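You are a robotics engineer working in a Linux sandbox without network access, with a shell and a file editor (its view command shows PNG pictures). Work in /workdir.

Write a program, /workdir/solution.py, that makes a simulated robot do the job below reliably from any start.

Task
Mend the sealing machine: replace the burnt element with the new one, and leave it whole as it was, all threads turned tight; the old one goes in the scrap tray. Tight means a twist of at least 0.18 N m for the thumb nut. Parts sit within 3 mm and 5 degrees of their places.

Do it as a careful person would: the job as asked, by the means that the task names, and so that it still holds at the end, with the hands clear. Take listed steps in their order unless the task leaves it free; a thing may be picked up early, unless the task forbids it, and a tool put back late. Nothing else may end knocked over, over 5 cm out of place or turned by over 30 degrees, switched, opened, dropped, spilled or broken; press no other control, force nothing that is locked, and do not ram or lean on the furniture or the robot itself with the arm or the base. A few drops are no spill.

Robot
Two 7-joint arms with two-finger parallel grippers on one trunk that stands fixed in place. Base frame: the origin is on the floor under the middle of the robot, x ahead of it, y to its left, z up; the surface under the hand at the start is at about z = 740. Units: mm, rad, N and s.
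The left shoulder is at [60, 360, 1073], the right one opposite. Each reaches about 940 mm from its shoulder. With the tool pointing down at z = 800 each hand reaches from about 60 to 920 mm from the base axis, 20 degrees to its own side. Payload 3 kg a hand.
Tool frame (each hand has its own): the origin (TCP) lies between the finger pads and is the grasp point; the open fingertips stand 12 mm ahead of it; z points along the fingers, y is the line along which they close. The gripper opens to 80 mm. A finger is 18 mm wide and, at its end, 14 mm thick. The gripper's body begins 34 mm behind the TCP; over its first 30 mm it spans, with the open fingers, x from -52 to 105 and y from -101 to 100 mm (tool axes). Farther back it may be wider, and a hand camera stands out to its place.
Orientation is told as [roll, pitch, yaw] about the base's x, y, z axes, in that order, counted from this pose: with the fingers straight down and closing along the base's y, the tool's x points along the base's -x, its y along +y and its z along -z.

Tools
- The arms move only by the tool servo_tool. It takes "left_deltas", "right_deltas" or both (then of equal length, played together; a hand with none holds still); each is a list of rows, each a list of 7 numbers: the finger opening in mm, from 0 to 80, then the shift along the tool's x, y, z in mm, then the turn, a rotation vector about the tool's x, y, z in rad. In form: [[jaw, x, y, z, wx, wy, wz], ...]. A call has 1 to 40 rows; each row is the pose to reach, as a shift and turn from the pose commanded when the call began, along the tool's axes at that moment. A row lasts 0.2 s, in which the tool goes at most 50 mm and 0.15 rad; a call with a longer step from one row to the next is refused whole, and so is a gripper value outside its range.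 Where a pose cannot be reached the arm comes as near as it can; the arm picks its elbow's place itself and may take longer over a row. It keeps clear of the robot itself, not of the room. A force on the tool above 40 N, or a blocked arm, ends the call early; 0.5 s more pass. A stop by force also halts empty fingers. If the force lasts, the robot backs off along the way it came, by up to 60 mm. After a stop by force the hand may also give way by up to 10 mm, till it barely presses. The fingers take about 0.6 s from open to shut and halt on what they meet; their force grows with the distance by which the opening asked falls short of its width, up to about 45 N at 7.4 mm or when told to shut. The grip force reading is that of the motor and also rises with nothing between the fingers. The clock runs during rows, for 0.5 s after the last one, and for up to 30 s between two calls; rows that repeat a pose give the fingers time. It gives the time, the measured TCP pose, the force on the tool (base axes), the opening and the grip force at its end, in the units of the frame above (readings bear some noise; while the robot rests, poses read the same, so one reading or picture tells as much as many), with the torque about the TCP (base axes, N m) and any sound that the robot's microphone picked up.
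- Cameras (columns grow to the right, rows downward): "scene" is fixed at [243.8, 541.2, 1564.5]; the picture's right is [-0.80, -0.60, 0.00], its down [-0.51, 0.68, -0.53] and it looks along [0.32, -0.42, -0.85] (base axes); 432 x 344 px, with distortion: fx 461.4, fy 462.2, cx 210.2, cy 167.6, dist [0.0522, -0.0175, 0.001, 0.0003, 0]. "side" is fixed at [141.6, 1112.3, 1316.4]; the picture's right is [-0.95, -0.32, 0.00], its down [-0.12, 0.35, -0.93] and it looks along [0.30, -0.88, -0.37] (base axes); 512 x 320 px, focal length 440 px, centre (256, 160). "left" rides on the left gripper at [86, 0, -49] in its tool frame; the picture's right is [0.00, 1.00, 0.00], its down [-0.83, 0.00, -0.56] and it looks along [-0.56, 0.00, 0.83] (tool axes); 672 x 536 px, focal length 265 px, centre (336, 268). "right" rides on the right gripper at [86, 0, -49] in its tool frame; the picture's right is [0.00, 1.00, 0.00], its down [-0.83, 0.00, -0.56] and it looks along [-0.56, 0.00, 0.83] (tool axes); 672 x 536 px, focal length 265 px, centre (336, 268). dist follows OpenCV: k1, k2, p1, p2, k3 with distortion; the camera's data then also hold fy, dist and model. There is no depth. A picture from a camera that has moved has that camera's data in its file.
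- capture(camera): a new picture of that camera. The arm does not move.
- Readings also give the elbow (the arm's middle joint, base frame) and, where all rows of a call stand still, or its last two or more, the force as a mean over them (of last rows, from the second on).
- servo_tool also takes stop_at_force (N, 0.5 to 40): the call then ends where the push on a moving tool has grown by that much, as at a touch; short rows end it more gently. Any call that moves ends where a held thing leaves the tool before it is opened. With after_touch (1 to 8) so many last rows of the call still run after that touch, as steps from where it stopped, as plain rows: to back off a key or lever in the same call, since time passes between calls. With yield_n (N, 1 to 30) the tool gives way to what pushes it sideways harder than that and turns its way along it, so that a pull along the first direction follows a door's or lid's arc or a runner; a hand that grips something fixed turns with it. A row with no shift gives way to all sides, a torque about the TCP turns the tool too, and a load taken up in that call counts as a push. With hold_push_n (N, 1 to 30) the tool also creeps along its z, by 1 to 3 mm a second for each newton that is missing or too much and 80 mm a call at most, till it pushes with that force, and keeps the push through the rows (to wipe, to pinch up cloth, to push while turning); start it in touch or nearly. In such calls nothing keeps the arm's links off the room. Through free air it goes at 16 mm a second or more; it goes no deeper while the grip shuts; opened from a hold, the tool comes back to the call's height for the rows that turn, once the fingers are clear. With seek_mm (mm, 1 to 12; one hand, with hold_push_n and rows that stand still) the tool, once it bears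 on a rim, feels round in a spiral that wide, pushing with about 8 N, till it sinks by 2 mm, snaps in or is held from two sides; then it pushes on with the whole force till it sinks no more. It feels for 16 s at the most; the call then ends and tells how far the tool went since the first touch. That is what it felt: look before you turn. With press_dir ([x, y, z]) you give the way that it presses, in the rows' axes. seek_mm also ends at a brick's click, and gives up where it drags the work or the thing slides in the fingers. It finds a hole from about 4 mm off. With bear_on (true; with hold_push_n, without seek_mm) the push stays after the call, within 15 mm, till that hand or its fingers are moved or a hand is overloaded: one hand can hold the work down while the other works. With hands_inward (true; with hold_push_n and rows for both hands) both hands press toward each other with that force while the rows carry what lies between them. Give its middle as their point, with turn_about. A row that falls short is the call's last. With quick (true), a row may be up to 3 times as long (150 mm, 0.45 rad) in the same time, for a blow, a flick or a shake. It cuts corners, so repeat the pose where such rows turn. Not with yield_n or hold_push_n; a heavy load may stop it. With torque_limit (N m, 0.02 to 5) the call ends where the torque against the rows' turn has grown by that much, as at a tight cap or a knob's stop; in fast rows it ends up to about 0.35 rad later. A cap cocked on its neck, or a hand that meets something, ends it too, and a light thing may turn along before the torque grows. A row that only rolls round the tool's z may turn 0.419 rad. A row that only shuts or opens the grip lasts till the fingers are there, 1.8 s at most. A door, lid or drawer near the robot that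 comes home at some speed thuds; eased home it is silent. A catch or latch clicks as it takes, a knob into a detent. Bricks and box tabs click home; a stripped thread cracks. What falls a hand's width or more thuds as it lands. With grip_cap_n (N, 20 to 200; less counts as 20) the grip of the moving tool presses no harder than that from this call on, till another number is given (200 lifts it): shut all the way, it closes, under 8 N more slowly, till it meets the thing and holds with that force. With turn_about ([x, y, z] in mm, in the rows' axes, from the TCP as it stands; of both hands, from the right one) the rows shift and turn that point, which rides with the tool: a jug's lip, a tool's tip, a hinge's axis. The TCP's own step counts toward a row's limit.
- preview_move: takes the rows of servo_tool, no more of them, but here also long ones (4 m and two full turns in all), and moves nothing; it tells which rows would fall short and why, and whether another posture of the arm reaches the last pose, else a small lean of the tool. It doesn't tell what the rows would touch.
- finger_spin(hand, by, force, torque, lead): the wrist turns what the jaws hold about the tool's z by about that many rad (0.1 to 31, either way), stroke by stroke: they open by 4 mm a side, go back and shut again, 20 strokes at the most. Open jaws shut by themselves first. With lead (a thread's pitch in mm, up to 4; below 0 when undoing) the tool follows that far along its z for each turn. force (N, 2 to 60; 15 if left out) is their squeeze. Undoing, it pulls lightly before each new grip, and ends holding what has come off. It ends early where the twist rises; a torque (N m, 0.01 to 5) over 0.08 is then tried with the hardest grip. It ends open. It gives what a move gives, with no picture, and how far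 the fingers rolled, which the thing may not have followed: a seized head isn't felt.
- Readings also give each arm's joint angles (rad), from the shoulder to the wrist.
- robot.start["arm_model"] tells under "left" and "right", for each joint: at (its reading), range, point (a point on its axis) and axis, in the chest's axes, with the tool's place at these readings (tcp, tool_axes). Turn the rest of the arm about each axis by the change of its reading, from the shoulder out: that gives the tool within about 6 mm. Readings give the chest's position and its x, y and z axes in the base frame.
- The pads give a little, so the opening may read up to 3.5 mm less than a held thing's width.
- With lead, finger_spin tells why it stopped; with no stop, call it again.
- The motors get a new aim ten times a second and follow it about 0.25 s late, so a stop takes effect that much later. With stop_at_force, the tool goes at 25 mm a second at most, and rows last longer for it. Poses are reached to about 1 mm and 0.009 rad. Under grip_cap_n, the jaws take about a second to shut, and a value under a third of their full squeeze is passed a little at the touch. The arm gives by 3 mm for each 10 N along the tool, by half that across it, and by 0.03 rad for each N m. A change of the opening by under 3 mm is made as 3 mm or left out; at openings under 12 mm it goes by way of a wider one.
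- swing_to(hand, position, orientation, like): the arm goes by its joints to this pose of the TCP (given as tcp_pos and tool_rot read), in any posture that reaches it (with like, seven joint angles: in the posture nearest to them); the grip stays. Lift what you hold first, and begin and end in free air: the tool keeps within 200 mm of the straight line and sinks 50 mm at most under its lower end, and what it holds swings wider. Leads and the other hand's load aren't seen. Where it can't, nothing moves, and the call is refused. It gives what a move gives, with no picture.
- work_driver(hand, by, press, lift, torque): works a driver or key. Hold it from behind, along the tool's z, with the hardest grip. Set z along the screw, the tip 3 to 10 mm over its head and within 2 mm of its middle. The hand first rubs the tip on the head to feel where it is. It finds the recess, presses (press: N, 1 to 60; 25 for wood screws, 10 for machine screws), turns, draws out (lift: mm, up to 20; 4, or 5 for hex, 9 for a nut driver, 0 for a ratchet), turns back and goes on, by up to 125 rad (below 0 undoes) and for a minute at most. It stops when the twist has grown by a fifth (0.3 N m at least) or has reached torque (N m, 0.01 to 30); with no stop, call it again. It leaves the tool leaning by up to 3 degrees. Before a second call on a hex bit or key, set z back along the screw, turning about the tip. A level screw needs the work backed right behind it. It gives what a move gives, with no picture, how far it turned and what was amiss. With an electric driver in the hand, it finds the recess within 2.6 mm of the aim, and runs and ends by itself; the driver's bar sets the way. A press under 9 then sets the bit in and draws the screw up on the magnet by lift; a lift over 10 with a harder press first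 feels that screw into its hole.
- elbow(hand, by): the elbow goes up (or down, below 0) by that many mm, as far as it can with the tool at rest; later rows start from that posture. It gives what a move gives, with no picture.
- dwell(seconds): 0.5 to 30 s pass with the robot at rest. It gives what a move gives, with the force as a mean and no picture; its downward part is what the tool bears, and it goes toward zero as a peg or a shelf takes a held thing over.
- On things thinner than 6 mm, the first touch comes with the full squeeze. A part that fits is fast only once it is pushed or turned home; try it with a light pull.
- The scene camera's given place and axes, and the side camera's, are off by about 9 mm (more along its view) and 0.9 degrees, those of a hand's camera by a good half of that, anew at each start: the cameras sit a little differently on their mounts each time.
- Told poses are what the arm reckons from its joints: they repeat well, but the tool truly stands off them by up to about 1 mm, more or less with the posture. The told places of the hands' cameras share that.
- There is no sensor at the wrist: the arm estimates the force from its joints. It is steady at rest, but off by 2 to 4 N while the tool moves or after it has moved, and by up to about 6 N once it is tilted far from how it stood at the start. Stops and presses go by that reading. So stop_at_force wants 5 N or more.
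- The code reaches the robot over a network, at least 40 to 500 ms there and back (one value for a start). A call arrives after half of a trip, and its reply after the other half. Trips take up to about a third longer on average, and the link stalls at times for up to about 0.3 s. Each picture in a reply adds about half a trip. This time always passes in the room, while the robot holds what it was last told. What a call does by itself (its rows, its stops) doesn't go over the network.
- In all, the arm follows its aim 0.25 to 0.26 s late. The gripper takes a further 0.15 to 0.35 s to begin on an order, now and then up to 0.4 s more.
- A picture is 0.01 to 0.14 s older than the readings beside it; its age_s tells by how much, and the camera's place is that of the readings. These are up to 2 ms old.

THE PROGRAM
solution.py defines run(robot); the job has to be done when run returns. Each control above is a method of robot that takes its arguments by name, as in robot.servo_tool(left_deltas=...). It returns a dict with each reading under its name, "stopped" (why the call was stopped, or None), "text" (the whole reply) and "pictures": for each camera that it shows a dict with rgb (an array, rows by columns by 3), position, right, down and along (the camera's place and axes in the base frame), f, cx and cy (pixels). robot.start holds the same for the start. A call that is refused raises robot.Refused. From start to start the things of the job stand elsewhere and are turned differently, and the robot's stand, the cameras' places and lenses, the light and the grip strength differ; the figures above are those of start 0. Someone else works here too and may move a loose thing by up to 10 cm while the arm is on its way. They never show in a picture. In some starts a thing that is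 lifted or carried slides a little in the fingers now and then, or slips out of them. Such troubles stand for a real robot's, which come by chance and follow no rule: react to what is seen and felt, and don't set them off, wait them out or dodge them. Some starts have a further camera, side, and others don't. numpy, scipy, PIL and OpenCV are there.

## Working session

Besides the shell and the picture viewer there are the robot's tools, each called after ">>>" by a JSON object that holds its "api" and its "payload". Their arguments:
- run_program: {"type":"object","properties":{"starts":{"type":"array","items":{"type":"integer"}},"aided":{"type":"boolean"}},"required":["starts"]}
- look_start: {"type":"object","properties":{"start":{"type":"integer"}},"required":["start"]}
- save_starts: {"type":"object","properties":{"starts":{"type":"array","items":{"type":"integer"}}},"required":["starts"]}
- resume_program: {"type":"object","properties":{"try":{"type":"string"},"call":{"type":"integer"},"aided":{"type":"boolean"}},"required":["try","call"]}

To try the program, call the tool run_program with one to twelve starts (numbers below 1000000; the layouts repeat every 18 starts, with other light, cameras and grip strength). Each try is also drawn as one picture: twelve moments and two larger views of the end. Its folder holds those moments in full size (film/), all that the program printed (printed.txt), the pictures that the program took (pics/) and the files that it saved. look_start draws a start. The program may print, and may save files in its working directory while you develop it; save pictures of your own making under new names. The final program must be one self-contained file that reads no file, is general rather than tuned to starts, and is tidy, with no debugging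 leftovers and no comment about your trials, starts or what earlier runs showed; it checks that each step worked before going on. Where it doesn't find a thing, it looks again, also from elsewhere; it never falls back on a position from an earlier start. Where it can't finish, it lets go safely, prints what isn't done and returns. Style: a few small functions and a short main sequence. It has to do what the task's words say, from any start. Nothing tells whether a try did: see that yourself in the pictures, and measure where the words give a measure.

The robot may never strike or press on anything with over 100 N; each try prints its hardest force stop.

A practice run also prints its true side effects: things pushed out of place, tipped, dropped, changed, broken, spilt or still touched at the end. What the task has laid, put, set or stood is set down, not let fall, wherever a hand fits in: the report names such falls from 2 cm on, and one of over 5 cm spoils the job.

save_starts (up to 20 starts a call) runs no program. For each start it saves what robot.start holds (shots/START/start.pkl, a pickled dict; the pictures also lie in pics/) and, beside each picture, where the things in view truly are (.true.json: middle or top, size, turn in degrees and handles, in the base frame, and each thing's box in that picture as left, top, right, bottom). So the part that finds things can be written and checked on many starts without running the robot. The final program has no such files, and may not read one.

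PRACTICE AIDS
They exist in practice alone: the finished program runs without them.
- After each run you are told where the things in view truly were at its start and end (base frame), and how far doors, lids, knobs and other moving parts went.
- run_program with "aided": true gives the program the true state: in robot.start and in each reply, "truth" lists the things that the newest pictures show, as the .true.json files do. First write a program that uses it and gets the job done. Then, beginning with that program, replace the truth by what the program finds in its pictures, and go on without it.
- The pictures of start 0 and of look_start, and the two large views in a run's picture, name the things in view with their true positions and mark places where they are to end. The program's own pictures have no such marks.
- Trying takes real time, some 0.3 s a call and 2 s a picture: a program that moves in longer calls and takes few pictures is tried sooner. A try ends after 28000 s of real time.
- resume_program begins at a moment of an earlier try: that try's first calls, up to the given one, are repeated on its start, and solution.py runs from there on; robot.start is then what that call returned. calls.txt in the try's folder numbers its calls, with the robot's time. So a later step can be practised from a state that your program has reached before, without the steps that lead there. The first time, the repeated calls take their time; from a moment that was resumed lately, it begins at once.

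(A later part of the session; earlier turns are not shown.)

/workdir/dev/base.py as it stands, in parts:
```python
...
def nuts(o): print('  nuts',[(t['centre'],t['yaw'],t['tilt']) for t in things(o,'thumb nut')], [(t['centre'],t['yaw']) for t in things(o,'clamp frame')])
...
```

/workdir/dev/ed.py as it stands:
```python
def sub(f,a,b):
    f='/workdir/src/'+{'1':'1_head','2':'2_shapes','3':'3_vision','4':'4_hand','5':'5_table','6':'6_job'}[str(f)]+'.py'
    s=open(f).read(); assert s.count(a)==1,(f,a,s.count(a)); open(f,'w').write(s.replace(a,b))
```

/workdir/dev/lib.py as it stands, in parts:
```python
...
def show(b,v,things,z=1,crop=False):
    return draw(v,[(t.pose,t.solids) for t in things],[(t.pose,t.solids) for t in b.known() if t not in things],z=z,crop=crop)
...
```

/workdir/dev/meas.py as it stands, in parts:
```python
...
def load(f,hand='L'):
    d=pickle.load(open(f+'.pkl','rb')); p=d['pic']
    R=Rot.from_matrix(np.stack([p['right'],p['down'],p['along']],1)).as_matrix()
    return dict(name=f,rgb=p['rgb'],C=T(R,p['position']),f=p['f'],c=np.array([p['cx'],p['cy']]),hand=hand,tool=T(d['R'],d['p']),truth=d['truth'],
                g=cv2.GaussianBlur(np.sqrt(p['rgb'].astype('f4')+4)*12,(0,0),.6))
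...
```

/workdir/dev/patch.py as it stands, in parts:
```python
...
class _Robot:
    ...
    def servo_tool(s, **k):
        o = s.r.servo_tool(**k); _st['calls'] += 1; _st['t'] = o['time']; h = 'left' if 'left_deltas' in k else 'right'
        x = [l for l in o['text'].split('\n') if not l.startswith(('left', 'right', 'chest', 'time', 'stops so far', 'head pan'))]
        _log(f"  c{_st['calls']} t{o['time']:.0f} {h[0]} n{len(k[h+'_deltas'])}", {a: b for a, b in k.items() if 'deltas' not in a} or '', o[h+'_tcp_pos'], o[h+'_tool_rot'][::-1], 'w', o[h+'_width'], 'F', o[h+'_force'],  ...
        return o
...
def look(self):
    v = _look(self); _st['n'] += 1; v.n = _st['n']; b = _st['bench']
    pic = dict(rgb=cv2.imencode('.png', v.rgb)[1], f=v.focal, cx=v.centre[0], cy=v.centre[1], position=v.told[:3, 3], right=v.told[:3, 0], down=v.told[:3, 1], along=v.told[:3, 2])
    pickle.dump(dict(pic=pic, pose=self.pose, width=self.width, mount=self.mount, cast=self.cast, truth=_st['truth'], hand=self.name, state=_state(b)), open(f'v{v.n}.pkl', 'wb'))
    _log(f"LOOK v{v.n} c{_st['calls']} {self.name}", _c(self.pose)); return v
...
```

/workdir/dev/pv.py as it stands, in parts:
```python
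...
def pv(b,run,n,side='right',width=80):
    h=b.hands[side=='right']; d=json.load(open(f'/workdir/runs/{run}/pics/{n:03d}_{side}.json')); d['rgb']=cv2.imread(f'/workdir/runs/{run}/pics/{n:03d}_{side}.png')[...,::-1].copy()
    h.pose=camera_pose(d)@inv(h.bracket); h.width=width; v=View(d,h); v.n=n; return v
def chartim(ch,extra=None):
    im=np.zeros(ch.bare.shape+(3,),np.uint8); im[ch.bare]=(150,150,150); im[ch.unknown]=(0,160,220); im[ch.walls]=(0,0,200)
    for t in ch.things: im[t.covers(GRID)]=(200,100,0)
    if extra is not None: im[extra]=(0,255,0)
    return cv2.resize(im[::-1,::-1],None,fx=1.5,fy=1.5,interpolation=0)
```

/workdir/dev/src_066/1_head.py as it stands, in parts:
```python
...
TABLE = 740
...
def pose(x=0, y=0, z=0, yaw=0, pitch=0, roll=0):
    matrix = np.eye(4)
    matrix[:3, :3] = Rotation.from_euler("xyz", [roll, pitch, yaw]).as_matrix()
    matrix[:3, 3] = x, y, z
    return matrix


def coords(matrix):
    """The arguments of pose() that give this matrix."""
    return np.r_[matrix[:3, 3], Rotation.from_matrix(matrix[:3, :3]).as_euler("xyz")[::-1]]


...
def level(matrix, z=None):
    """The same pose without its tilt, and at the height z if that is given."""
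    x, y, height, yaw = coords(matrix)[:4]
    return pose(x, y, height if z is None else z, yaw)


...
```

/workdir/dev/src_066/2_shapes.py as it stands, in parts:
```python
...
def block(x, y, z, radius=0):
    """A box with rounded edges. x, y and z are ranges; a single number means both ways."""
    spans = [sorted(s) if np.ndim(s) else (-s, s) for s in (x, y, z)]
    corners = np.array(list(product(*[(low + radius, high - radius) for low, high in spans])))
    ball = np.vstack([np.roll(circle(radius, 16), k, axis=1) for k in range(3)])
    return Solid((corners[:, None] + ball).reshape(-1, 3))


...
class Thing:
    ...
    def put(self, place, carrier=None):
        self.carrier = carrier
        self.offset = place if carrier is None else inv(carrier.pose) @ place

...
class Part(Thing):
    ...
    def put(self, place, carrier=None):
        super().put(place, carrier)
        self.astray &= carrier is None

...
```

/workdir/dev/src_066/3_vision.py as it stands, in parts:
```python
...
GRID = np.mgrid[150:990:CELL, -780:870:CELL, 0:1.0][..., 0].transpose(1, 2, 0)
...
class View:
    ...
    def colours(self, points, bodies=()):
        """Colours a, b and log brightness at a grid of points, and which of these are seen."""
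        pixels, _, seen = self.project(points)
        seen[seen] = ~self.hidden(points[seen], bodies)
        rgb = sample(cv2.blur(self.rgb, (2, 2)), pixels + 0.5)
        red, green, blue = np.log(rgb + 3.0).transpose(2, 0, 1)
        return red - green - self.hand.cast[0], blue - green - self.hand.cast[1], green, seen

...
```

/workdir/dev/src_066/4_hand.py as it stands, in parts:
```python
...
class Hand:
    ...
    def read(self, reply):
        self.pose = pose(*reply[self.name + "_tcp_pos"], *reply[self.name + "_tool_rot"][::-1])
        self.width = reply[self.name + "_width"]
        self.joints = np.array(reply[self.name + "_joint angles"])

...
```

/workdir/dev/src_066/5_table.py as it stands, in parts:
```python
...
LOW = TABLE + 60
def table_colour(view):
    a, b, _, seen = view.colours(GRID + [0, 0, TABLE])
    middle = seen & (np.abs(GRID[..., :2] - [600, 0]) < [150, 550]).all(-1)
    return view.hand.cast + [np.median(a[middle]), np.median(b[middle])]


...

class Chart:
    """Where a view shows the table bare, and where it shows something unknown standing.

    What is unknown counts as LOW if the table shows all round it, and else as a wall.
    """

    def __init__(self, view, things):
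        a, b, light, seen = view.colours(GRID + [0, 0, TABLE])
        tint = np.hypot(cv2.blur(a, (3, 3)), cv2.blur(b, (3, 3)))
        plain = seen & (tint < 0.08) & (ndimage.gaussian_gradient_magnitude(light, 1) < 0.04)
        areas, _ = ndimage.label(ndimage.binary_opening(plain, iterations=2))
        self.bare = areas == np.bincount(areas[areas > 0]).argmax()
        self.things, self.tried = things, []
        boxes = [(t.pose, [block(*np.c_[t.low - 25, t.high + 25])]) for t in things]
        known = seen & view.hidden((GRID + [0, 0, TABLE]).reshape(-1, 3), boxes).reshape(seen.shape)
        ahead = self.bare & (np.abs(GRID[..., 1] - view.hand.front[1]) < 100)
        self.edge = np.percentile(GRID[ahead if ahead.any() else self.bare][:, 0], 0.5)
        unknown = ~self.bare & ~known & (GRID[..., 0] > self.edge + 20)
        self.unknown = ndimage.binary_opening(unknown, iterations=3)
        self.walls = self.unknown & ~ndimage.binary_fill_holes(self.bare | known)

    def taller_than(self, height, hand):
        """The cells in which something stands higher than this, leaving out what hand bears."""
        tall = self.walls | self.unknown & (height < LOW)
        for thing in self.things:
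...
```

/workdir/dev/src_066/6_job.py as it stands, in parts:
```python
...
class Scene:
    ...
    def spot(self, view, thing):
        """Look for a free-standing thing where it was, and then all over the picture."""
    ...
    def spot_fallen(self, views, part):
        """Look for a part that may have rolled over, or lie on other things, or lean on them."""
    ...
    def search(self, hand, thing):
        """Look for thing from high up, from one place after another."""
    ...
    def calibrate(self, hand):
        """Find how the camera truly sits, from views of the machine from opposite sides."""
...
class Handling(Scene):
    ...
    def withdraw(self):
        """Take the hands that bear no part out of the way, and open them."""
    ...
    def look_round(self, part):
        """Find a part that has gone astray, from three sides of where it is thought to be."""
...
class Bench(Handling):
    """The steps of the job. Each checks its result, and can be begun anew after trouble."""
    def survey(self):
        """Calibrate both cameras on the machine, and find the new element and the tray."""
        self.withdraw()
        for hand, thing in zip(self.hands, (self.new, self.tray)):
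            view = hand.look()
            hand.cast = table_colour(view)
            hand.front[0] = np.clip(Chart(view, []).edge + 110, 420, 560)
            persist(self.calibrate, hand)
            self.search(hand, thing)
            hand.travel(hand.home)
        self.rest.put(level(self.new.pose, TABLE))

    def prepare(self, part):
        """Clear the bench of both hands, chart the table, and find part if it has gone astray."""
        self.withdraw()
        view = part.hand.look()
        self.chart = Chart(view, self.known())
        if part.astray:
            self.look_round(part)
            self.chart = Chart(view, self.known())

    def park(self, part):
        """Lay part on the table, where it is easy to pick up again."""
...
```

```bash
cd /workdir; cat src/1_head.py src/2_shapes.py; sed -n 296,322p src/6_job.py
```

```text
"""Replace the burnt element of the sealing machine.

Lengths are in mm, angles in rad. A pose is a 4 x 4 matrix with z up. A hand's pose lies at its
TCP, with x pointing away from its camera. A thing's pose lies at the middle of its underside,
with x along its length; the machine's lies at the middle of its bed, with x toward the hinge.
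"""
from itertools import product
from operator import itemgetter

import cv2
import numpy as np
from numpy.linalg import inv, norm
from scipy import ndimage
from scipy.optimize import least_squares
from scipy.spatial import ConvexHull
from scipy.spatial.transform import Rotation

TABLE = 740
RANDOM = np.random.default_rng(0)


class Trouble(Exception):
    """A step did not work out."""


# ---------------------------------------------------------------- poses

def pose(x=0, y=0, z=0, yaw=0, pitch=0, roll=0):
    matrix = np.eye(4)
    matrix[:3, :3] = Rotation.from_euler("xyz", [roll, pitch, yaw]).as_matrix()
    matrix[:3, 3] = x, y, z
    return matrix


def coords(matrix):
    """The arguments of pose() that give this matrix."""
    return np.r_[matrix[:3, 3], Rotation.from_matrix(matrix[:3, :3]).as_euler("xyz")[::-1]]


def apply(matrix, points):
    return np.asarray(points, float) @ matrix[:3, :3].T + matrix[:3, 3]


def raised(matrix, z):
    """The same pose at the height z."""
    return pose(z=z - matrix[2, 3]) @ matrix


def level(matrix, z=None):
    """The same pose without its tilt, and at the height z if that is given."""
    x, y, height, yaw = coords(matrix)[:4]
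    return pose(x, y, height if z is None else z, yaw)


def wrap(angle):
    return (angle + np.pi) % (2 * np.pi) - np.pi


HALF_TURN = pose(yaw=np.pi)


# ---------------------------------------------------------------- shapes

class Solid:
    """A convex body: its faces hide things, and its edges can be matched to a picture."""

    def __init__(self, points):
        hull = ConvexHull(points)
        self.corners, self.volume = hull.points[hull.vertices], hull.volume
        self.faces = np.unique(hull.equations.round(4), axis=0)
        face, corner = np.nonzero(hull.neighbors > np.arange(len(hull.neighbors))[:, None])
        normals = hull.equations[np.c_[face, hull.neighbors[face, corner]], :3]
        ends = hull.points[hull.simplices[face[:, None], (corner[:, None] + [1, 2]) % 3]]
        bend = (normals[:, 0] * normals[:, 1]).sum(1)
        real = bend < 0.9999
        self.ends, self.normals, self.sharp = ends[real], normals[real], bend[real] < 0.5

    def edges(self, eye):
        """End points of the outline and the sharp edges, as seen from eye."""
        facing = (self.normals * (eye - self.ends[:, :1])).sum(2) > 0
        return self.ends[np.where(self.sharp, facing.any(1), facing.sum(1) == 1)]

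    def hides(self, points, eye):
        start = points @ self.faces[:, :3].T + self.faces[:, 3] + 0.25
        slope = (eye - points) @ self.faces[:, :3].T + 1e-9
        enter = np.where(slope < 0, -start / slope, 0).max(1, initial=0)
        leave = np.where(slope > 0, -start / slope, 1).min(1, initial=1)
        return enter < leave


def circle(radius, count):
    turn = np.arange(count) * 2 * np.pi / count
    return radius * np.c_[np.cos(turn), np.sin(turn), 0 * turn]


def block(x, y, z, radius=0):
    """A box with rounded edges. x, y and z are ranges; a single number means both ways."""
    spans = [sorted(s) if np.ndim(s) else (-s, s) for s in (x, y, z)]
    corners = np.array(list(product(*[(low + radius, high - radius) for low, high in spans])))
    ball = np.vstack([np.roll(circle(radius, 16), k, axis=1) for k in range(3)])
    return Solid((corners[:, None] + ball).reshape(-1, 3))


def disc(x, radius, z, place=pose()):
    """A cylinder that is upright in the frame place; a very thin one serves as the rim of a hole."""
    return Solid(apply(place, [point + (x, 0, h) for point in circle(radius, 24) for h in z]))


def bounds(points):
    return np.percentile(points, [0, 100], axis=0)


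def resting(corners, quarters):
    """The pose in which a body comes to rest after rolling about x by so many quarter turns."""
    turn = pose(roll=quarters * np.pi / 2)
    faces = ConvexHull(apply(turn, corners - bounds(corners).mean(0))).equations
    x, y = faces[(faces[:, 2] / faces[:, 3]).argmax(), :2]
    turn = pose(pitch=x, roll=-y) @ turn
    low, high = bounds(apply(turn, corners))
    return pose(0, -(low[1] + high[1]) / 2, -low[2]) @ turn


def fingers(width):
    """Generous outlines of a gripper, in its hand's frame."""
    solids = [block((-33, 52), 101, (37, 90))]
    for side in (1, -1):
        for rings in ((-12.5, -1, 15), (8, -1, 17)), ((8, 6, 17), (22, 15, 28), (45, 0, 28)):
            solids.append(Solid([(x, side * (width / 2 + y), z) for x in (-11, 11)
                                 for z, *span in rings for y in span]))
    return solids


def dots(*patches):
    """Points all over level rectangles, each given by its ranges in x and y and its height."""
    return np.array([point for *spans, z in patches for point in
                     product(*[np.linspace(*span, int(np.ptp(span) / 7) + 2) for span in spans], [z])])


def underside(width):
    """Points all over the underside of a gripper with its fingers, in its hand's frame."""
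    steps = product(BOTH, ((0, 14, -12), (14, 17, 2), (17, 28, 14)))
    return np.vstack([GRIPPER, dots(*[((-9, 9), side * (width / 2 + np.array(span)), z)
                                      for side, (*span, z) in steps])])


BOTH = (1, -1)
GRIPPER = dots(((-34, 34), (-101, 101), 35), ((-105, -34), (-25, 25), 35),
               ((-33, 52), (-101, 101), 90), ((-55, 55), (-55, 55), 230))
PRONG = (4.3, 36.3), (4.3, 47.2), (9.2, 52.8), (13.7, 52.8), (13.7, 36.3)
MACHINE = ([block((-145, 184.6), 39.8, (-48.6, 0), 4.9), block(102, 9.1, (0.2, 0.25)),
            block((-115, 35), (-40.2, -40.15), (-43.3, -8.9))]
           + [block((149.3, 176.7), (20 * s, 25.8 * s), (0, 36.3)) for s in BOTH]
           + [Solid([(163 + x * end, y * s, z) for x, z in PRONG for y in (20, 25.8)])
              for s in BOTH for end in BOTH]
           + [disc(117 * s, 3, (0, 17)) for s in BOTH] + [disc(92 * s, 1.9, (0, 9)) for s in BOTH])
ELEMENT = ([block(84, 6.9, (0, 8.9))] + [disc(92 * s, 7.4, (0, 4.2)) for s in BOTH]
           + [disc(92 * s, 2.5, (4.2, 4.25)) for s in BOTH])
FOLDS = [[(19, 1.5), (19, 0)], [(10.4, 1.5), (8.9, 0)], [(10.4, 12.4), (8.9, 10.9)]]
FOLDS += [[(-y, z) for y, z in fold] for fold in FOLDS[::-1]]
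COVER = [Solid([(80 * s, y, z) for y, z in one + other for s in BOTH])
         for one, other in zip(FOLDS, FOLDS[1:])]
FRAME = [solid for s in BOTH for solid in (
    block((102.3 * s, 133 * s), 24, (0, 2.5)), block(102.3, (11.6 * s, 24 * s), (0, 2.5)),
    block(95, (21.7 * s, 24 * s), (2.5, 10.1)), disc(117 * s, 3.85, (2.5, 2.55)))]
NUT = [disc(0, 12.75, (0, 12)), disc(0, 3.3, (12, 12.05))]
PIN = pose(-163, 0, 27)
ARM = ([block(78, 7, (0, 12.4)), disc(0, 3.95, (-30, 30), PIN @ pose(roll=np.pi / 2)),
        block((-178.4, 126), 16.2, (13.4, 35.1), 2.7), block((70.7, 151.7), 20.5, (22.8, 45.4), 6.7)]
       + [block((-173.8, -152.2), (16.2 * s, 18.8 * s), (15, 36)) for s in BOTH])
ARM_BACK = np.linspace([-80, 0, 35.2], [55, 0, 35.2], 30)
ARM_PAD = np.linspace([-70, 0, -0.1], [70, 0, -0.1], 30)
TRAY = [Solid([corner + point for corner in product((-115.5, 115.5), (-39.7, 39.7), (24.9, 25))
               for point in circle(9, 16)])]
TRAY_ENDS = dots(*[((100 * s, 115 * s), (-36, 36), 25.1) for s in BOTH])


# Colours are tests on a = log(red / green) and b = log(blue / green), both counted from the
# table's, and on the log of the brightness against the surroundings.
COLOURS = {
    "blue": lambda a, b, light: b - a > 0.25,
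    "blue and black": lambda a, b, light: (b - a > 0.25) | (light < -0.6),
    "red": lambda a, b, light: a > 0.6,
    "orange": lambda a, b, light: (b < -0.4) & (a > 0.15) & (a < 0.6),
    "brass": lambda a, b, light: (b < -0.55) & (a < 0.6),
    "white": lambda a, b, light: (light > 0.1) & (np.hypot(a, b) < 0.2),
    "dark": lambda a, b, light: np.hypot(a - 0.14, b + 0.13) < np.where(light < -0.1, 0.2, 0.09),
    "steel": None,
}


UPRIGHT, ON_SIDE, ON_BACK = range(3)
TILT = 0.54


def somersault(length, lean):
    """The hand's way as it lifts one end of a part and takes it over the other, toward -x.

    With lean, the hand itself tips the part past the upright before that touches the table.
    """
    way = [(0, 15.5, 0.55), (0, 60, 0.55), (0, length + 16, 0.55), (0, length + 16, -1.3)]
    for angle in np.linspace(0, 1.5, 8):
        way.append((-length * (np.sin(angle) + 0.12 * np.sin(2 * angle)), 6 + length * np.cos(angle),
                    max(1.5 * (angle - 1.5), -1.3)))
    return np.array([pose(x, 0, z, 0, pitch * lean) for x, z, pitch in way])


class Thing:
    """Something that stands free or is borne by a carrier: a hand, or the machine."""

    def __init__(self, name, model, colour, height=TABLE, symmetry=2):
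        self.name, self.model, self.colour = name, model, COLOURS[colour]
        self.height, self.upright_symmetry = height, symmetry
        self.carrier, self.offset, self.astray = None, None, False
        self.lay(UPRIGHT)

    def lay(self, lying):
        """Give it the shape that it has when it lies this way up."""
        corners = np.vstack([solid.corners for solid in self.model])
        self.lying, self.turned = lying, resting(corners, lying) if lying else np.eye(4)
        self.solids = [Solid(apply(self.turned, solid.corners)) for solid in self.model]
        self.low, self.high = bounds(apply(self.turned, corners))
        self.ends = np.array([self.low, self.high]) * [1, 0, 0]
        self.symmetry = 1 if lying == ON_SIDE else self.upright_symmetry

    @property
    def pose(self):
        return self.offset if self.carrier is None else self.carrier.pose @ self.offset

    def put(self, place, carrier=None):
        self.carrier = carrier
        self.offset = place if carrier is None else inv(carrier.pose) @ place

    def seen_at(self, place):
        self.put(level(self.nearest(place, self.pose), self.height))

    def turns(self):
        """The turns after which it looks the same."""
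        return np.array([pose(yaw=2 * np.pi * k / self.symmetry) for k in range(self.symmetry)])

    def nearest(self, place, model):
        """Of the poses that look like place, the one that is turned most like model, if any."""
        if model is None:
            return place
        return max(place @ self.turns(), key=lambda turned: turned[:, 0] @ model[:, 0])

    def apart(self, one, other):
        """How far its ends lie apart in two poses."""
        if self.symmetry > 2:
            return norm((one - other)[:3, 3])
        return norm(apply(one - other, self.ends), axis=1).max()

    def covers(self, points, margin=0):
        """Which points lie within its outline as seen from above."""
        local = apply(inv(level(self.pose)), points)[..., :2]
        return ((local > self.low[:2] - margin) & (local < self.high[:2] + margin)).all(-1)

    def relief(self, points):
        """The height of its top over points, or 0 where it does not cover them."""
        local, heights = apply(inv(level(self.pose)), points)[..., :2], np.zeros(points.shape[:-1])
        for solid in self.solids:
            low, high = bounds(solid.corners)
            over = ((local > low[:2]) & (local < high[:2])).all(-1)
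            heights = np.maximum(heights, over * (self.pose[2, 3] + high[2]))
        return heights


class Part(Thing):
    """A part of the machine.

    seat is the pose in which it is set on the machine, and entry how far above that it is clear
    of everything; home is where it ends, which for a nut is lower by the length of its thread,
    and play how far from there its ends may be seen.
    grip is the hand's pose on it, and leeway how far from its middle it can be gripped at need.
    widths holds, for each way in which it can lie, the opening at which the fingers meet it.
    From the pose stand the hand sees it best, and in the pose source it last took it up.
    tilt is how far the hand may lean sideways so as to set it down level.
    """

    def __init__(self, name, model, colour, hand, seat, entry, grip, widths,
                 leeway=60, squeeze=200, thread=0, step=0, play=2.8, **more):
        super().__init__(name, model, colour, **more)
        self.hand, self.seat, self.entry, self.home = hand, seat, entry, pose(z=-thread) @ seat
        self.grip, self.widths, self.leeway, self.squeeze = grip, widths, leeway, squeeze
        self.stand, self.play = grip @ pose(step), play
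        self.source, self.tilt = None, TILT

    @property
    def width(self):
        return self.widths[self.lying]

    def put(self, place, carrier=None):
        super().put(place, carrier)
        self.astray &= carrier is None

    def seen_at(self, place):
        self.put(self.nearest(place, self.pose), self.carrier)

    def hold(self):
        """The pose of the hand that bears it, in its frame, but leaning no more than a hand can."""
        *position, pitch, roll = coords(inv(self.offset))
        return pose(*position, np.clip(pitch, -0.2, 0.55), np.clip(roll, -self.tilt, self.tilt))

    def somersaults(self):
        """Two ways of the hand that turn it over. The press arm swings on its pin by itself."""
        if self.model is ARM:
            way = level(PIN, 0) @ HALF_TURN @ somersault(315, lean=False)
            return way, way @ HALF_TURN
        way = pose(self.high[0] - 22) @ somersault(2 * self.high[0] - 22, lean=True)
        return way, HALF_TURN @ way
        hand.move(raised(above, max(above[2, 3], CARRY - 20)))
        hand.move(above, 20)

    def reach_for(self, part):
        """Bring the open fingers round a part. From close by, the press arm's hinge is out of sight."""
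        hand, spread = part.hand, ACROSS if part is self.arm else CLOSELY
        if part.carrier is self.machine:
            view = self.find_seat(part)
            if not self.refine(view, part, CLOSELY, PERCHED, [part.pose]):
                self.lose(part)
                raise Trouble(f"the {part.name} is not in its place")
        else:
            places = part.pose @ part.turns()
            room = np.minimum(self.chart.room(hand, places @ part.stand), 20)
            part.put(places[(room + 15 * (np.arange(len(room)) == 0)).argmax()])
            self.find(part)
        self.approach(hand, self.grasp_pose(part), part.width + 20)
        self.measure(hand.look(), part, spread)
        hand.move(self.grasp_pose(part), 3, stop_at_force=8)
        self.measure(hand.look(), part, spread)
        miss = (hand.pose - self.grasp_pose(part))[:3, 3]
        if max(norm(miss[:2]), miss[2]) > 4:
            part.astray = part.carrier is None
            raise Trouble(f"the fingers did not get round the {part.name}")
        hand.settle(self.grasp_pose(part), 40)

    def lift(self, part, offset):
```

```bash
cd /workdir; cat dev/res.sh; echo ------; cat dev/pv.py; echo ------; cat dev/xr.py | head -60; echo -----; cat dev/xf.py; echo -----; cat dev/build.sh; echo ----; sed -n 1,80p dev/xd.py; echo; sed -n 268,297p src/6_job.py; cat src/3_vision.py | sed -n 1,75p
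```

```text
# usage: res.sh statefile skip count [extra.py]
cd /workdir; cat src/[1-6]_*.py dev/patch.py > solution.py; python3 -c "print('STATE =',repr(open('$1','rb').read())); print('SKIP, COUNT = $2, $3')" >> solution.py; cat dev/xr.py $4 >> solution.py; python3 -c "import solution"
------
exec(open('/workdir/dev/lib.py').read())
import json
def pv(b,run,n,side='right',width=80):
    h=b.hands[side=='right']; d=json.load(open(f'/workdir/runs/{run}/pics/{n:03d}_{side}.json')); d['rgb']=cv2.imread(f'/workdir/runs/{run}/pics/{n:03d}_{side}.png')[...,::-1].copy()
    h.pose=camera_pose(d)@inv(h.bracket); h.width=width; v=View(d,h); v.n=n; return v
def chartim(ch,extra=None):
    im=np.zeros(ch.bare.shape+(3,),np.uint8); im[ch.bare]=(150,150,150); im[ch.unknown]=(0,160,220); im[ch.walls]=(0,0,200)
    for t in ch.things: im[t.covers(GRID)]=(200,100,0)
    if extra is not None: im[extra]=(0,255,0)
    return cv2.resize(im[::-1,::-1],None,fx=1.5,fy=1.5,interpolation=0)
------

# resume from a saved state: skip SKIP steps, do COUNT steps
def _restore(b):
    st=pickle.loads(STATE); _st['bench']=b
    who={'left':b.hands[0],'right':b.hands[1],'machine':b.machine,None:None}
    for t,(c,o) in zip(_all(b),st['things']): t.carrier=who[c]; t.offset=None if o is None else np.array(o)
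    for h,(m,c,br,j) in zip(b.hands,st['hands']): h.mount,h.cast,h.bracket,h.jaw=np.array(m),np.array(c),np.array(br),j
    for h in b.hands:
        if 'v2' not in st and abs(h.bracket[0,3]+86)<2: h.bracket[:2,3]=-86,0
    for p,a in zip(b.parts,st.get('astray',[False]*9)): p.astray=a
    for p,a in zip(b.parts,st.get('lying',[0]*9)):
        p.lay(a)
        if p.offset is not None and p.pose[2,2]<0: p.put(level(p.pose,TABLE)); p.astray=True
    for h,f in zip(b.hands,st.get('front',[[480,300,900],[480,-250,900]])): h.front=np.array(f)
    if any(p.astray for p in b.parts):
        h=[p.hand for p in b.parts if p.astray][0]; b.withdraw(); b.chart=Chart(h.look(),b.known())
Bench.survey=_restore
_persist=persist; _k=[0]
def persist(action,*a,**k):
    if action.__name__ in ('park','scrap','refit','tighten','clamp'):
        _k[0]+=1
        if not SKIP<_k[0]<=SKIP+COUNT: return
    return _persist(action,*a,**k)
_run2=run
def run(robot):
    robot.start['pictures']={h:dict(position=[0,0,0],right=[1,0,0],down=[0,1,0],along=[0,0,1]) for h in ('left','right')}
    _run2(robot)
-----
_sf=Bench.spot_fallen
def spot_fallen(self,views,part):
    t0=time.process_time(); r=_sf(self,views,part)
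    ts=[t for t in (_st['truth'] or []) if t['name']==part.name and 'centre' in t]
    _log('## FALLEN',r,part.name,'lying',part.lying,f'v{views[0].n}',_c(part.pose@pose(*(part.low+part.high)/2)),'true',[(t['centre'],t['yaw'],t['tilt']) for t in ts],f'{time.process_time()-t0:.0f}s'); return r
Bench.spot_fallen=spot_fallen
-----
cd /workdir; cat src/[1-6]_*.py > solution.py; [ "$1" = clean ] || cat dev/patch.py >> solution.py; python3 -c "import solution" 
----

# practice only: let go of a carried part now and then, to exercise the recovery
_rng=[None]; _arm={}; _done=set()
_lift=Bench.lift
def lift(self,part,offset):
    if _rng[0] is None: _rng[0]=np.random.default_rng(int(self.machine.pose[0,3]*1000)%100000)
    key=(id(part),part.carrier is None); _arm.clear()
    if key not in _done and not part.astray and _rng[0].random()<CHANCE.get(part.name,.3): _arm.update(part=part,rows=int(_rng[0].integers(6,32)))
    _done.add(key); return _lift(self,part,offset)
Bench.lift=lift
_play=Hand.play
def play(self,steps,jaws=None,**o):
    p=_arm.get('part')
    if p is None or p.carrier is not self or jaws is not None: return _play(self,steps,jaws,**o)
    n=_arm['rows']
    if n>=len(steps): _arm['rows']-=len(steps); return _play(self,steps,jaws,**o)
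    _arm.clear(); steps=list(steps)[:n+3]
    _play(self,steps,[self.jaw]*n+[self.width+8]*(len(steps)-n),**o); self.grip(self.width); self.rise(25); self.grip(0)
    _log('## DROPPED',p.name,_c(self.pose)); raise Trouble('dropped '+p.name)
Hand.play=play
_sf=Bench.spot_fallen
def spot_fallen(self,views,part):
    t0=time.process_time(); r=_sf(self,views,part)
    ts=[t for t in (_st['truth'] or []) if t['name']==part.name and 'centre' in t]
    _log('## FALLEN',r,part.name,'lying',part.lying,f'v{views[0].n}',_c(part.pose@pose(*(part.low+part.high)/2)),'true',[(t['centre'],t['yaw'],t['tilt']) for t in ts],f'{time.process_time()-t0:.0f}s'); return r
Bench.spot_fallen=spot_fallen

            if any(map(self.holds, self.borne_by(hand))):
                continue
            if hand.jaw < hand.width - 2:
                hand.grip(hand.width + 8)
            if norm(hand.pose - hand.home) > 10:
                hand.travel(hand.home)
            if hand.jaw < 80:
                hand.grip(80)

    def holds(self, part):
        """Whether part is in the fingers. One that has slipped out is to be sought below them."""
        if part.carrier is part.hand and part.hand.width < 5:
            self.lose(part)
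        return part.carrier is part.hand

    def lose(self, part):
        part.put(level(part.pose, TABLE))
        part.astray = True

    def grasp_pose(self, part):
        """The hand's pose on a part. A nut is always gripped at the height of its thread's end."""
        grasp, ground = part.pose @ part.grip, BED + part.seat[2, 3] if part.carrier else TABLE
        return level(grasp, max(grasp[2, 3], ground + part.grip[2, 3]))

    def approach(self, hand, grasp, opening):
        """Bring the open fingers to just above grasp."""
        above = grasp @ pose(z=max(38, BED + 24 - grasp[2, 3]))
        hand.jaw = opening
        hand.move(raised(above, max(above[2, 3], CARRY - 20)))
        hand.move(above, 20)

# ---------------------------------------------------------------- pictures

CELL = 3
GRID = np.mgrid[150:990:CELL, -780:870:CELL, 0:1.0][..., 0].transpose(1, 2, 0)


def camera_pose(picture):
    matrix = pose(*picture["position"])
    axes = np.c_[picture["right"], picture["down"], picture["along"]]
    matrix[:3, :3] = Rotation.from_matrix(axes).as_matrix()
    return matrix


class View:
    """One picture of a hand's camera."""

    def __init__(self, picture, hand):
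        self.rgb, self.hand = picture["rgb"], hand
        self.focal, self.centre = picture["f"], np.array([picture["cx"], picture["cy"]])
        self.told = hand.pose @ hand.bracket
        self.gripper = hand.pose, fingers(hand.width)
        shade = cv2.GaussianBlur(12 * np.sqrt(self.rgb.astype("f4") + 4), (0, 0), 0.7)
        self.slopes = [cv2.Sobel(shade, -1, *d) / 8 for d in ((1, 0), (0, 1))]

    @property
    def camera(self):
        return self.told @ self.hand.mount

    def project(self, points):
        """Pixels of points in the base frame, their depths, and whether they are in the picture."""
        local = apply(inv(self.camera), points)
        depth = np.maximum(local[..., 2], 1)
        pixels = self.centre + self.focal * local[..., :2] / depth[..., None]
        inside = (depth > 15) & (np.abs(pixels - self.centre) < self.centre - 3).all(-1)
        return pixels, depth, inside

    def hidden(self, points, bodies):
        """Which points lie behind the gripper or behind bodies, a list of (pose, solids)."""
        hidden = np.zeros(len(points), bool)
        for place, solids in [self.gripper, *bodies]:
            local, eye = apply(inv(place), points), apply(inv(place), self.camera[:3, 3])
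            for solid in solids:
                hidden[~hidden] = solid.hides(local[~hidden], eye)
        return hidden

    def colours(self, points, bodies=()):
        """Colours a, b and log brightness at a grid of points, and which of these are seen."""
        pixels, _, seen = self.project(points)
        seen[seen] = ~self.hidden(points[seen], bodies)
        rgb = sample(cv2.blur(self.rgb, (2, 2)), pixels + 0.5)
        red, green, blue = np.log(rgb + 3.0).transpose(2, 0, 1)
        return red - green - self.hand.cast[0], blue - green - self.hand.cast[1], green, seen

    def outline(self, bodies, others):
        """Points every few pixels along the visible edges of bodies, and the edges' directions."""
        eye = self.camera[:3, 3]
        ends = np.vstack([apply(place, solid.edges(apply(inv(place), eye)))
                          for place, solids in bodies for solid in solids])
        counts = np.ceil(norm(ends[:, 1] - ends[:, 0], axis=1) / 0.7).astype(int)
        steps = np.repeat((ends[:, 1] - ends[:, 0]) / counts[:, None], counts, axis=0)
        number = np.arange(len(steps)) - np.repeat(np.cumsum(counts) - counts, counts)
        points = np.repeat(ends[:, 0], counts, axis=0) + (number[:, None] + 0.5) * steps
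        pixels, _, inside = self.project(points)
        run = np.cumsum(norm(self.project(points + steps)[0] - pixels, axis=1) * inside)
        keep = np.diff(run // 4, prepend=0) > 0
        keep[keep] = ~self.hidden(points[keep], [*bodies, *others])
        return points[keep], steps[keep]

    def probe(self, origin, points, steps, reach):
        """Edge strength across the outline, reach pixels both ways in steps of a half, and the
        pixels by which each outline point moves for each coordinate of the pose origin."""
        pixels, depth, _ = self.project(points)
        plane = np.cross(points - self.camera[:3, 3], steps)
        plane /= norm(plane @ self.camera[:3, :2], axis=1, keepdims=True) + 1e-9
```

```bash
cd /workdir; python3 - <<'E'
import pickle,numpy as np
np.set_printoptions(precision=3,suppress=True,linewidth=200)
s=pickle.load(open('dev/s159.pkl','rb'))
for k,v in s.items():
    print(k, v if k not in('things','hands') else '')
for t in s['things']: print(t[0], None if t[1] is None else np.array(t[1])[:3].ravel())
for h in s['hands']: print([np.array(x) for x in h])
E
ls -t dev | head; ls /tmp/*.py 2>/dev/null
```

```text
v2 1
things 
grip [[1.0, 0.0, 0.0, 0.0], [0.0, 1.0, 0.0, 0.0], [0.0, 0.0, 1.0, 14.5], [0.0, 0.0, 0.0, 1.0]]
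astray [True, np.False_, np.False_, np.False_, np.False_, True, np.False_]
lying [0, 0, 0, 0, 0, 0, 0]
front [[554, 300, 900], [557, -250, 900]]
hands 
None [ -0.781   0.624   0.    653.446  -0.624  -0.781   0.     15.852   0.      0.      1.    798.   ]
None [  -0.939   -0.343    0.     638.06     0.343   -0.939    0.    -247.96     0.       0.       1.     740.   ]
None [  0.959  -0.283   0.    607.809   0.283   0.959   0.    374.214   0.      0.      1.    740.   ]
None [   0.998   -0.067    0.     720.7      0.067    0.998    0.    -405.       0.       0.       1.     740.   ]
machine [ -1.  -0.   0. 117.   0.  -1.   0.   0.   0.   0.   1.   5.]
machine [   1.    0.    0. -117.    0.    1.    0.    0.    0.    0.    1.    5.]
machine [1. 0. 0. 0. 0. 1. 0. 0. 0. 0. 1. 2.]
machine [1. 0. 0. 0. 0. 1. 0. 0. 0. 0. 1. 0.]
None [   0.94     0.34    -0.     638.621   -0.34     0.94     0.    -247.741    0.      -0.       1.     744.012]
machine [1. 0. 0. 0. 0. 1. 0. 0. 0. 0. 1. 0.]
[array([[ 1.   , -0.001, -0.004,  2.505],
       [ 0.001,  1.   ,  0.004,  1.264],
       [ 0.004, -0.004,  1.   ,  7.74 ],
       [ 0.   ,  0.   ,  0.   ,  1.   ]]), array([ 0.007, -0.014]), array([[ -0.001,   0.827,   0.562, -86.1  ],
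       [  1.   ,   0.001,   0.   ,   0.1  ],
       [ -0.   ,   0.562,  -0.827,  49.1  ],
       [  0.   ,   0.   ,   0.   ,   1.   ]]), array(38.2)]
[array([[ 1.   , -0.005, -0.008, -2.304],
       [ 0.005,  1.   ,  0.002, -0.293],
       [ 0.008, -0.002,  1.   , -5.738],
       [ 0.   ,  0.   ,  0.   ,  1.   ]]), array([ 0.032, -0.033]), array([[ -0.001,   0.827,   0.562, -86.4  ],
       [  1.   ,   0.001,   0.001,  -0.1  ],
       [  0.   ,   0.562,  -0.827,  49.7  ],
       [  0.   ,   0.   ,   0.   ,   1.   ]]), array(80.)]
src_066
solution_066.py
s159.pkl
src_063
pv.py
solution_063.py
cal3.pkl
cal3.py
src_061
x3.py
/tmp/a.py
/tmp/b.py
/tmp/c.py
/tmp/c1.py
/tmp/c2.py
/tmp/e.py
/tmp/e1.py
/tmp/t.py
/tmp/v2.py
/tmp/x.py
```

```bash
cd /workdir; cat dev/lib.py | head -40; cat > /tmp/m171.py <<'E'
exec(open('/workdir/dev/pv.py').read())
import pickle
np.set_printoptions(precision=3,suppress=True,linewidth=200)
run_='066_start171'
class R: pass
r=R(); r.start={'pictures':{}}
for s in ('left','right'):
    d=json.load(open(f'runs/{run_}/pics/000_{s}.json')); r.start['pictures'][s]=d
    r.start[s+'_tcp_pos']=[0,0,0]; r.start[s+'_tool_rot']=[0,0,0]; r.start[s+'_width']=80; r.start[s+'_joint angles']=[0]*7
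b=Bench(r)
st=pickle.load(open('dev/s159.pkl','rb'))
for h,x in zip(b.hands,st['hands']): h.bracket=np.array(x[2]); h.bracket[:3,3]=-86,0,49.3
for h,ns,thing in zip(b.hands,([3,6,10,13,16,22],[24,27,31,34,38,43]),(b.new,b.tray)):
    it=iter(ns); h.look=lambda it=it,h=h: pv(b,run_,next(it),h.name); h.move=h.travel=lambda *a,**k:None
    v=h.look(); h.cast=table_colour(v); h.front[0]=np.clip(Chart(v,[]).edge+110,420,560)
    b.calibrate(h); b.search(h,thing)
    print(h.name,coords(h.mount),h.front,coords(b.machine.pose),coords(thing.pose))
b.rest.put(level(b.new.pose,TABLE))
for h in b.hands: del h.look,h.move,h.travel
b.arm.put(pose(586,-376,TABLE,np.radians(-163-90))@pose(13.5))
b.nuts[0].put(pose(400,-76,TABLE)); b.nuts[0].astray=True
name={b.machine:'machine',None:None}
st=dict(v2=1,things=[(name[t.carrier],t.offset.tolist()) for t in (b.machine,b.tray,b.rest,*b.parts)],
  hands=[(h.mount.tolist(),h.cast.tolist(),h.bracket.tolist(),80) for h in b.hands],astray=[bool(p.astray) for p in b.parts],lying=[0]*7,front=[h.front.tolist() for h in b.hands])
v=pv(b,run_,87); print(b.spot(v,b.arm),coords(b.arm.pose))
st['things'][3]=(None,b.arm.pose.tolist())
pickle.dump(st,open('dev/s171.pkl','wb'))
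vs=[pv(b,run_,n) for n in (148,154,158)]
E
python3 /tmp/m171.py; grep -n "_all" dev/patch.py | head -3; python3 - <<'E'
import json,glob
for f in sorted(glob.glob('/workdir/runs/066_start171/pics/*_right.json'))[:34]:
    d=json.load(open(f)); print(f[-14:],[round(x) for x in d['position']])
E
```

```text
import sys,glob,pickle,types
for f in sorted(glob.glob('/workdir/src/[1-6]_*.py')): exec(compile(open(f).read(),f,'exec'))
np.set_printoptions(suppress=True,precision=2,linewidth=170)
S=np.array([1,1,1,1e3,1e3,1e3])
def loadv(f,mount=np.eye(4),w=80,cast=(0,0)):
    d=pickle.load(open('/workdir/runs/'+f+'.pkl','rb'))
    P=d['pose'] if 'pose' in d else np.block([[d['R']@np.diag([-1,1,-1]),d['p'][:,None]],[0,0,0,1]])
    h=types.SimpleNamespace(pose=P,width=d.get('width',w),mount=d.get('mount',mount),cast=np.array(d.get('cast',cast),float))
    h.bracket=inv(P)@camera_pose(d['pic'])
    if d['pic']['rgb'].ndim<3: d['pic']['rgb']=cv2.imdecode(d['pic']['rgb'],1)
    v=View(d['pic'],h); v.truth=d.get('truth'); v.d=d; return v
def draw(v,bodies,others=(),z=2,crop=True):
    pts=v.project(v.outline(bodies,others)[0])[0]; im=v.rgb[...,::-1]
    lo,hi=(np.maximum(pts.min(0)-12,0).astype(int),np.minimum(pts.max(0)+12,[672,536]).astype(int)) if crop else (np.array([0,0]),np.array([672,536]))
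    im=cv2.resize(im[lo[1]:hi[1],lo[0]:hi[0]],None,fx=z,fy=z,interpolation=cv2.INTER_CUBIC)
    for q in (pts-lo+.5)*z-.5: cv2.circle(im,(int(q[0]*16),int(q[1]*16)),14,(0,255,0),-1,cv2.LINE_AA,4)
    return im[::-1,::-1]
def tile(ims,W=2000,out='/workdir/v.png'):
    rows=[];cur=[];w=0
    for im in ims:
        if w+im.shape[1]>W and cur: rows.append(cur); cur=[]; w=0
        cur.append(im); w+=im.shape[1]
    rows.append(cur); W=max(sum(i.shape[1] for i in r) for r in rows); o_=[]
    for r in rows:
        h=max(i.shape[0] for i in r); o=np.zeros((h,W,3),np.uint8); x=0
        for i in r: o[:i.shape[0],x:x+i.shape[1]]=i; x+=i.shape[1]
        o_.append(o)
    cv2.imwrite(out,np.vstack(o_))
def tr(v,name): return [t for t in v.truth if t['name']==name and 'centre' in t]
WHOLE=[(pose(),MACHINE),(pose(),COVER),(pose(z=2),FRAME),(pose(117,0,5),NUT),(pose(-117,0,5),NUT),(pose(z=13,yaw=np.pi),ARM)]
def fake():
    d={}
    for h in ('left','right'): d.update({h+'_tcp_pos':[400,0,1000],h+'_tool_rot':[0,0,0],h+'_width':80,h+'_wrist_torque':[0,0,0],h+'_joint angles':[0]*7})
    d['pictures']={h:dict(position=[0,0,0],right=[1,0,0],down=[0,1,0],along=[0,0,1]) for h in ('left','right')}
    return types.SimpleNamespace(start=d)
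def allof(b): return [b.machine,b.tray,b.rest,*b.parts]
def restore(b,st):
    who={'left':b.hands[0],'right':b.hands[1],'machine':b.machine,None:None}
    for t,(c,o) in zip(allof(b),st['things']): t.carrier=who[c]; t.offset=None if o is None else np.array(o)
    b.old.grip=np.array(st['grip'])
left [ 2.848  0.011 12.456  0.003 -0.006 -0.009] [420 300 900] [359.686  40.992 798.     -1.58    0.      0.   ] [391.393 345.929 756.032   2.835  -0.     -0.001]
right [ 2.15   5.754 10.149  0.004 -0.002 -0.006] [ 420 -250  900] [359.983  41.488 798.     -1.574   0.      0.   ] [ 442.469 -238.463  740.       0.083    0.       0.   ]
True [ 597.556 -372.004  740.07     0.286    0.001    0.   ]
38:def _all(b): return [b.machine, b.tray, b.rest, *b.parts]
40:    return dict(v2=1, things=[(None if t.carrier is None else t.carrier.name, None if t.offset is None else t.offset.tolist()) for t in _all(b)], grip=b.old.grip.tolist(), astray=[p.astray for p in b.parts], lying=[p.lying for p in b.parts], front=[h.front.tolist() for h in b.hands],
46:    name = [t.name for t in _all(_st['bench']) if t.solids is pieces[0][1]][-1]
000_right.json [492, -235, 1138]
024_right.json [300, -340, 1159]
027_right.json [299, -120, 1159]
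031_right.json [260, -79, 975]
034_right.json [261, 39, 974]
038_right.json [434, 40, 974]
043_right.json [300, -339, 1159]
046_right.json [300, -339, 1159]
051_right.json [360, -129, 950]
054_right.json [360, -49, 924]
057_right.json [359, -49, 884]
071_right.json [512, -397, 949]
074_right.json [512, -397, 852]
083_right.json [435, -419, 949]
087_right.json [300, -340, 1159]
091_right.json [360, -122, 950]
095_right.json [360, -161, 911]
097_right.json [359, -161, 873]
124_right.json [300, -340, 1159]
128_right.json [258, -50, 1000]
135_right.json [282, -148, 999]
140_right.json [379, -180, 1000]
144_right.json [300, -340, 1159]
148_right.json [169, 142, 998]
154_right.json [339, -57, 1000]
158_right.json [519, 26, 1000]
162_right.json [300, -339, 1160]
166_right.json [176, 160, 1000]
172_right.json [347, -37, 1000]
178_right.json [527, 46, 1000]
182_right.json [299, -340, 1159]
186_right.json [174, 159, 1000]
191_right.json [347, -36, 1000]
198_right.json [526, 48, 1000]
```

```bash
cd /workdir; python3 - <<'E'
exec(open('dev/ed.py').read())
sub(5,'''class Chart:
    """Where a view shows the table bare, and where it shows something unknown standing.

    What is unknown counts as LOW if the table shows all round it, and else as a wall.
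    """

    def __init__(self, view, things):
        a, b, light, seen = view.colours(GRID + [0, 0, TABLE])
        tint = np.hypot(cv2.blur(a, (3, 3)), cv2.blur(b, (3, 3)))
        plain = seen & (tint < 0.08) & (ndimage.gaussian_gradient_magnitude(light, 1) < 0.04)
        areas, _ = ndimage.label(ndimage.binary_opening(plain, iterations=2))
        self.bare = areas == np.bincount(areas[areas > 0]).argmax()
        self.things, self.tried = things, []
        boxes = [(t.pose, [block(*np.c_[t.low - 25, t.high + 25])]) for t in things]
        known = seen & view.hidden((GRID + [0, 0, TABLE]).reshape(-1, 3), boxes).reshape(seen.shape)
        ahead = self.bare & (np.abs(GRID[..., 1] - view.hand.front[1]) < 100)
''','''def sort_cells(view, things):
    """The cells of the GRID that view shows, those that are bare, and those that things may hide."""
    a, b, light, seen = view.colours(GRID + [0, 0, TABLE])
    tint = np.hypot(cv2.blur(a, (3, 3)), cv2.blur(b, (3, 3)))
    plain = seen & (tint < 0.08) & (ndimage.gaussian_gradient_magnitude(light, 1) < 0.04)
    areas, _ = ndimage.label(ndimage.binary_opening(plain, iterations=2))
    boxes = [(t.pose, [block(*np.c_[t.low - 25, t.high + 25])]) for t in things]
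    hidden = view.hidden((GRID + [0, 0, TABLE]).reshape(-1, 3), boxes).reshape(seen.shape)
    return seen, areas == np.bincount(areas[areas > 0]).argmax(), seen & hidden


class Chart:
    """Where views show the table bare, and where they show something unknown standing.

    Further views only fill in what the first does not show. What is unknown counts as LOW if the
    table shows all round it, and else as a wall.
    """

    def __init__(self, views, things):
        self.things, self.tried = things, []
        seen, self.bare, known = sort_cells(views[0], things)
        for view in views[1:]:
            beyond = ndimage.binary_dilation(~seen, iterations=3)
            _, self.bare, known = beyond & sort_cells(view, things) | [seen, self.bare, known]
        ahead = self.bare & (np.abs(GRID[..., 1] - views[0].hand.front[1]) < 100)
''')
sub(6,'Chart(view, []).edge','Chart([view], []).edge')
sub(6,'''        """Clear the bench of both hands, chart the table, and find part if it has gone astray."""
        self.withdraw()
        view = part.hand.look()
        self.chart = Chart(view, self.known())
        if part.astray:
            self.look_round(part)
            self.chart = Chart(view, self.known())
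''','''        """Clear the bench of both hands, chart the table, and find part if it has gone astray."""
        self.withdraw()
        views = [part.hand.look()]
        views += [hand.look() for hand in self.hands if part.astray and hand is not part.hand]
        self.chart = Chart(views, self.known())
        if part.astray:
            self.look_round(part)
            self.chart = Chart(views, self.known())
''')
E
sed -i 's/b.chart=Chart(h.look(),b.known())/b.chart=Chart([h.look()],b.known())/' dev/xr.py; grep -n "Chart" dev/patch.py src/*
cat > /tmp/n171.py <<'E'
src=open('/tmp/m171.py').read().replace('Chart(v,[])','Chart([v],[])'); exec(src)
nut=b.nuts[0]
nut.put(pose(430,120,TABLE))
print(b.spot_fallen(vs,nut),nut.lying,coords(nut.pose))
R_,L_=pv(b,run_,144),pv(b,run_,22,'left')
ims=[]
for views in ([R_],[R_,L_]):
    ch=Chart(views,b.known()); ims.append(chartim(ch))
    for f in (ch.free_grip,ch.free_drag):
        try: r=f(nut); print(f.__name__,coords(r[0]),coords(r[1])[:2] if np.ndim(r[1]) else r[1])
        except Trouble as e: print(f.__name__,e)
cv2.imwrite('/workdir/v.png',np.vstack(ims))
E
python3 /tmp/n171.py
```

```text
src/5_table.py:34:class Chart:
src/6_job.py:513:            hand.front[0] = np.clip(Chart([view], []).edge + 110, 420, 560)
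src/6_job.py:524:        self.chart = Chart(views, self.known())
src/6_job.py:527:            self.chart = Chart(views, self.known())
left [ 2.848  0.011 12.456  0.003 -0.006 -0.009] [420 300 900] [359.686  40.992 798.     -1.58    0.      0.   ] [391.393 345.929 756.032   2.835  -0.     -0.001]
right [ 2.15   5.754 10.149  0.004 -0.002 -0.006] [ 420 -250  900] [359.983  41.488 798.     -1.574   0.      0.   ] [ 442.469 -238.463  740.       0.083    0.       0.   ]
True [ 597.556 -372.004  740.07     0.286    0.001    0.   ]
True 0 [359.217 -30.332 796.109   0.029  -0.068  -0.273]
free_grip the fingers cannot get at the thumb nut
free_drag the fingers cannot get at the thumb nut
free_grip the fingers cannot get at the thumb nut
free_drag the fingers cannot get at the thumb nut
```

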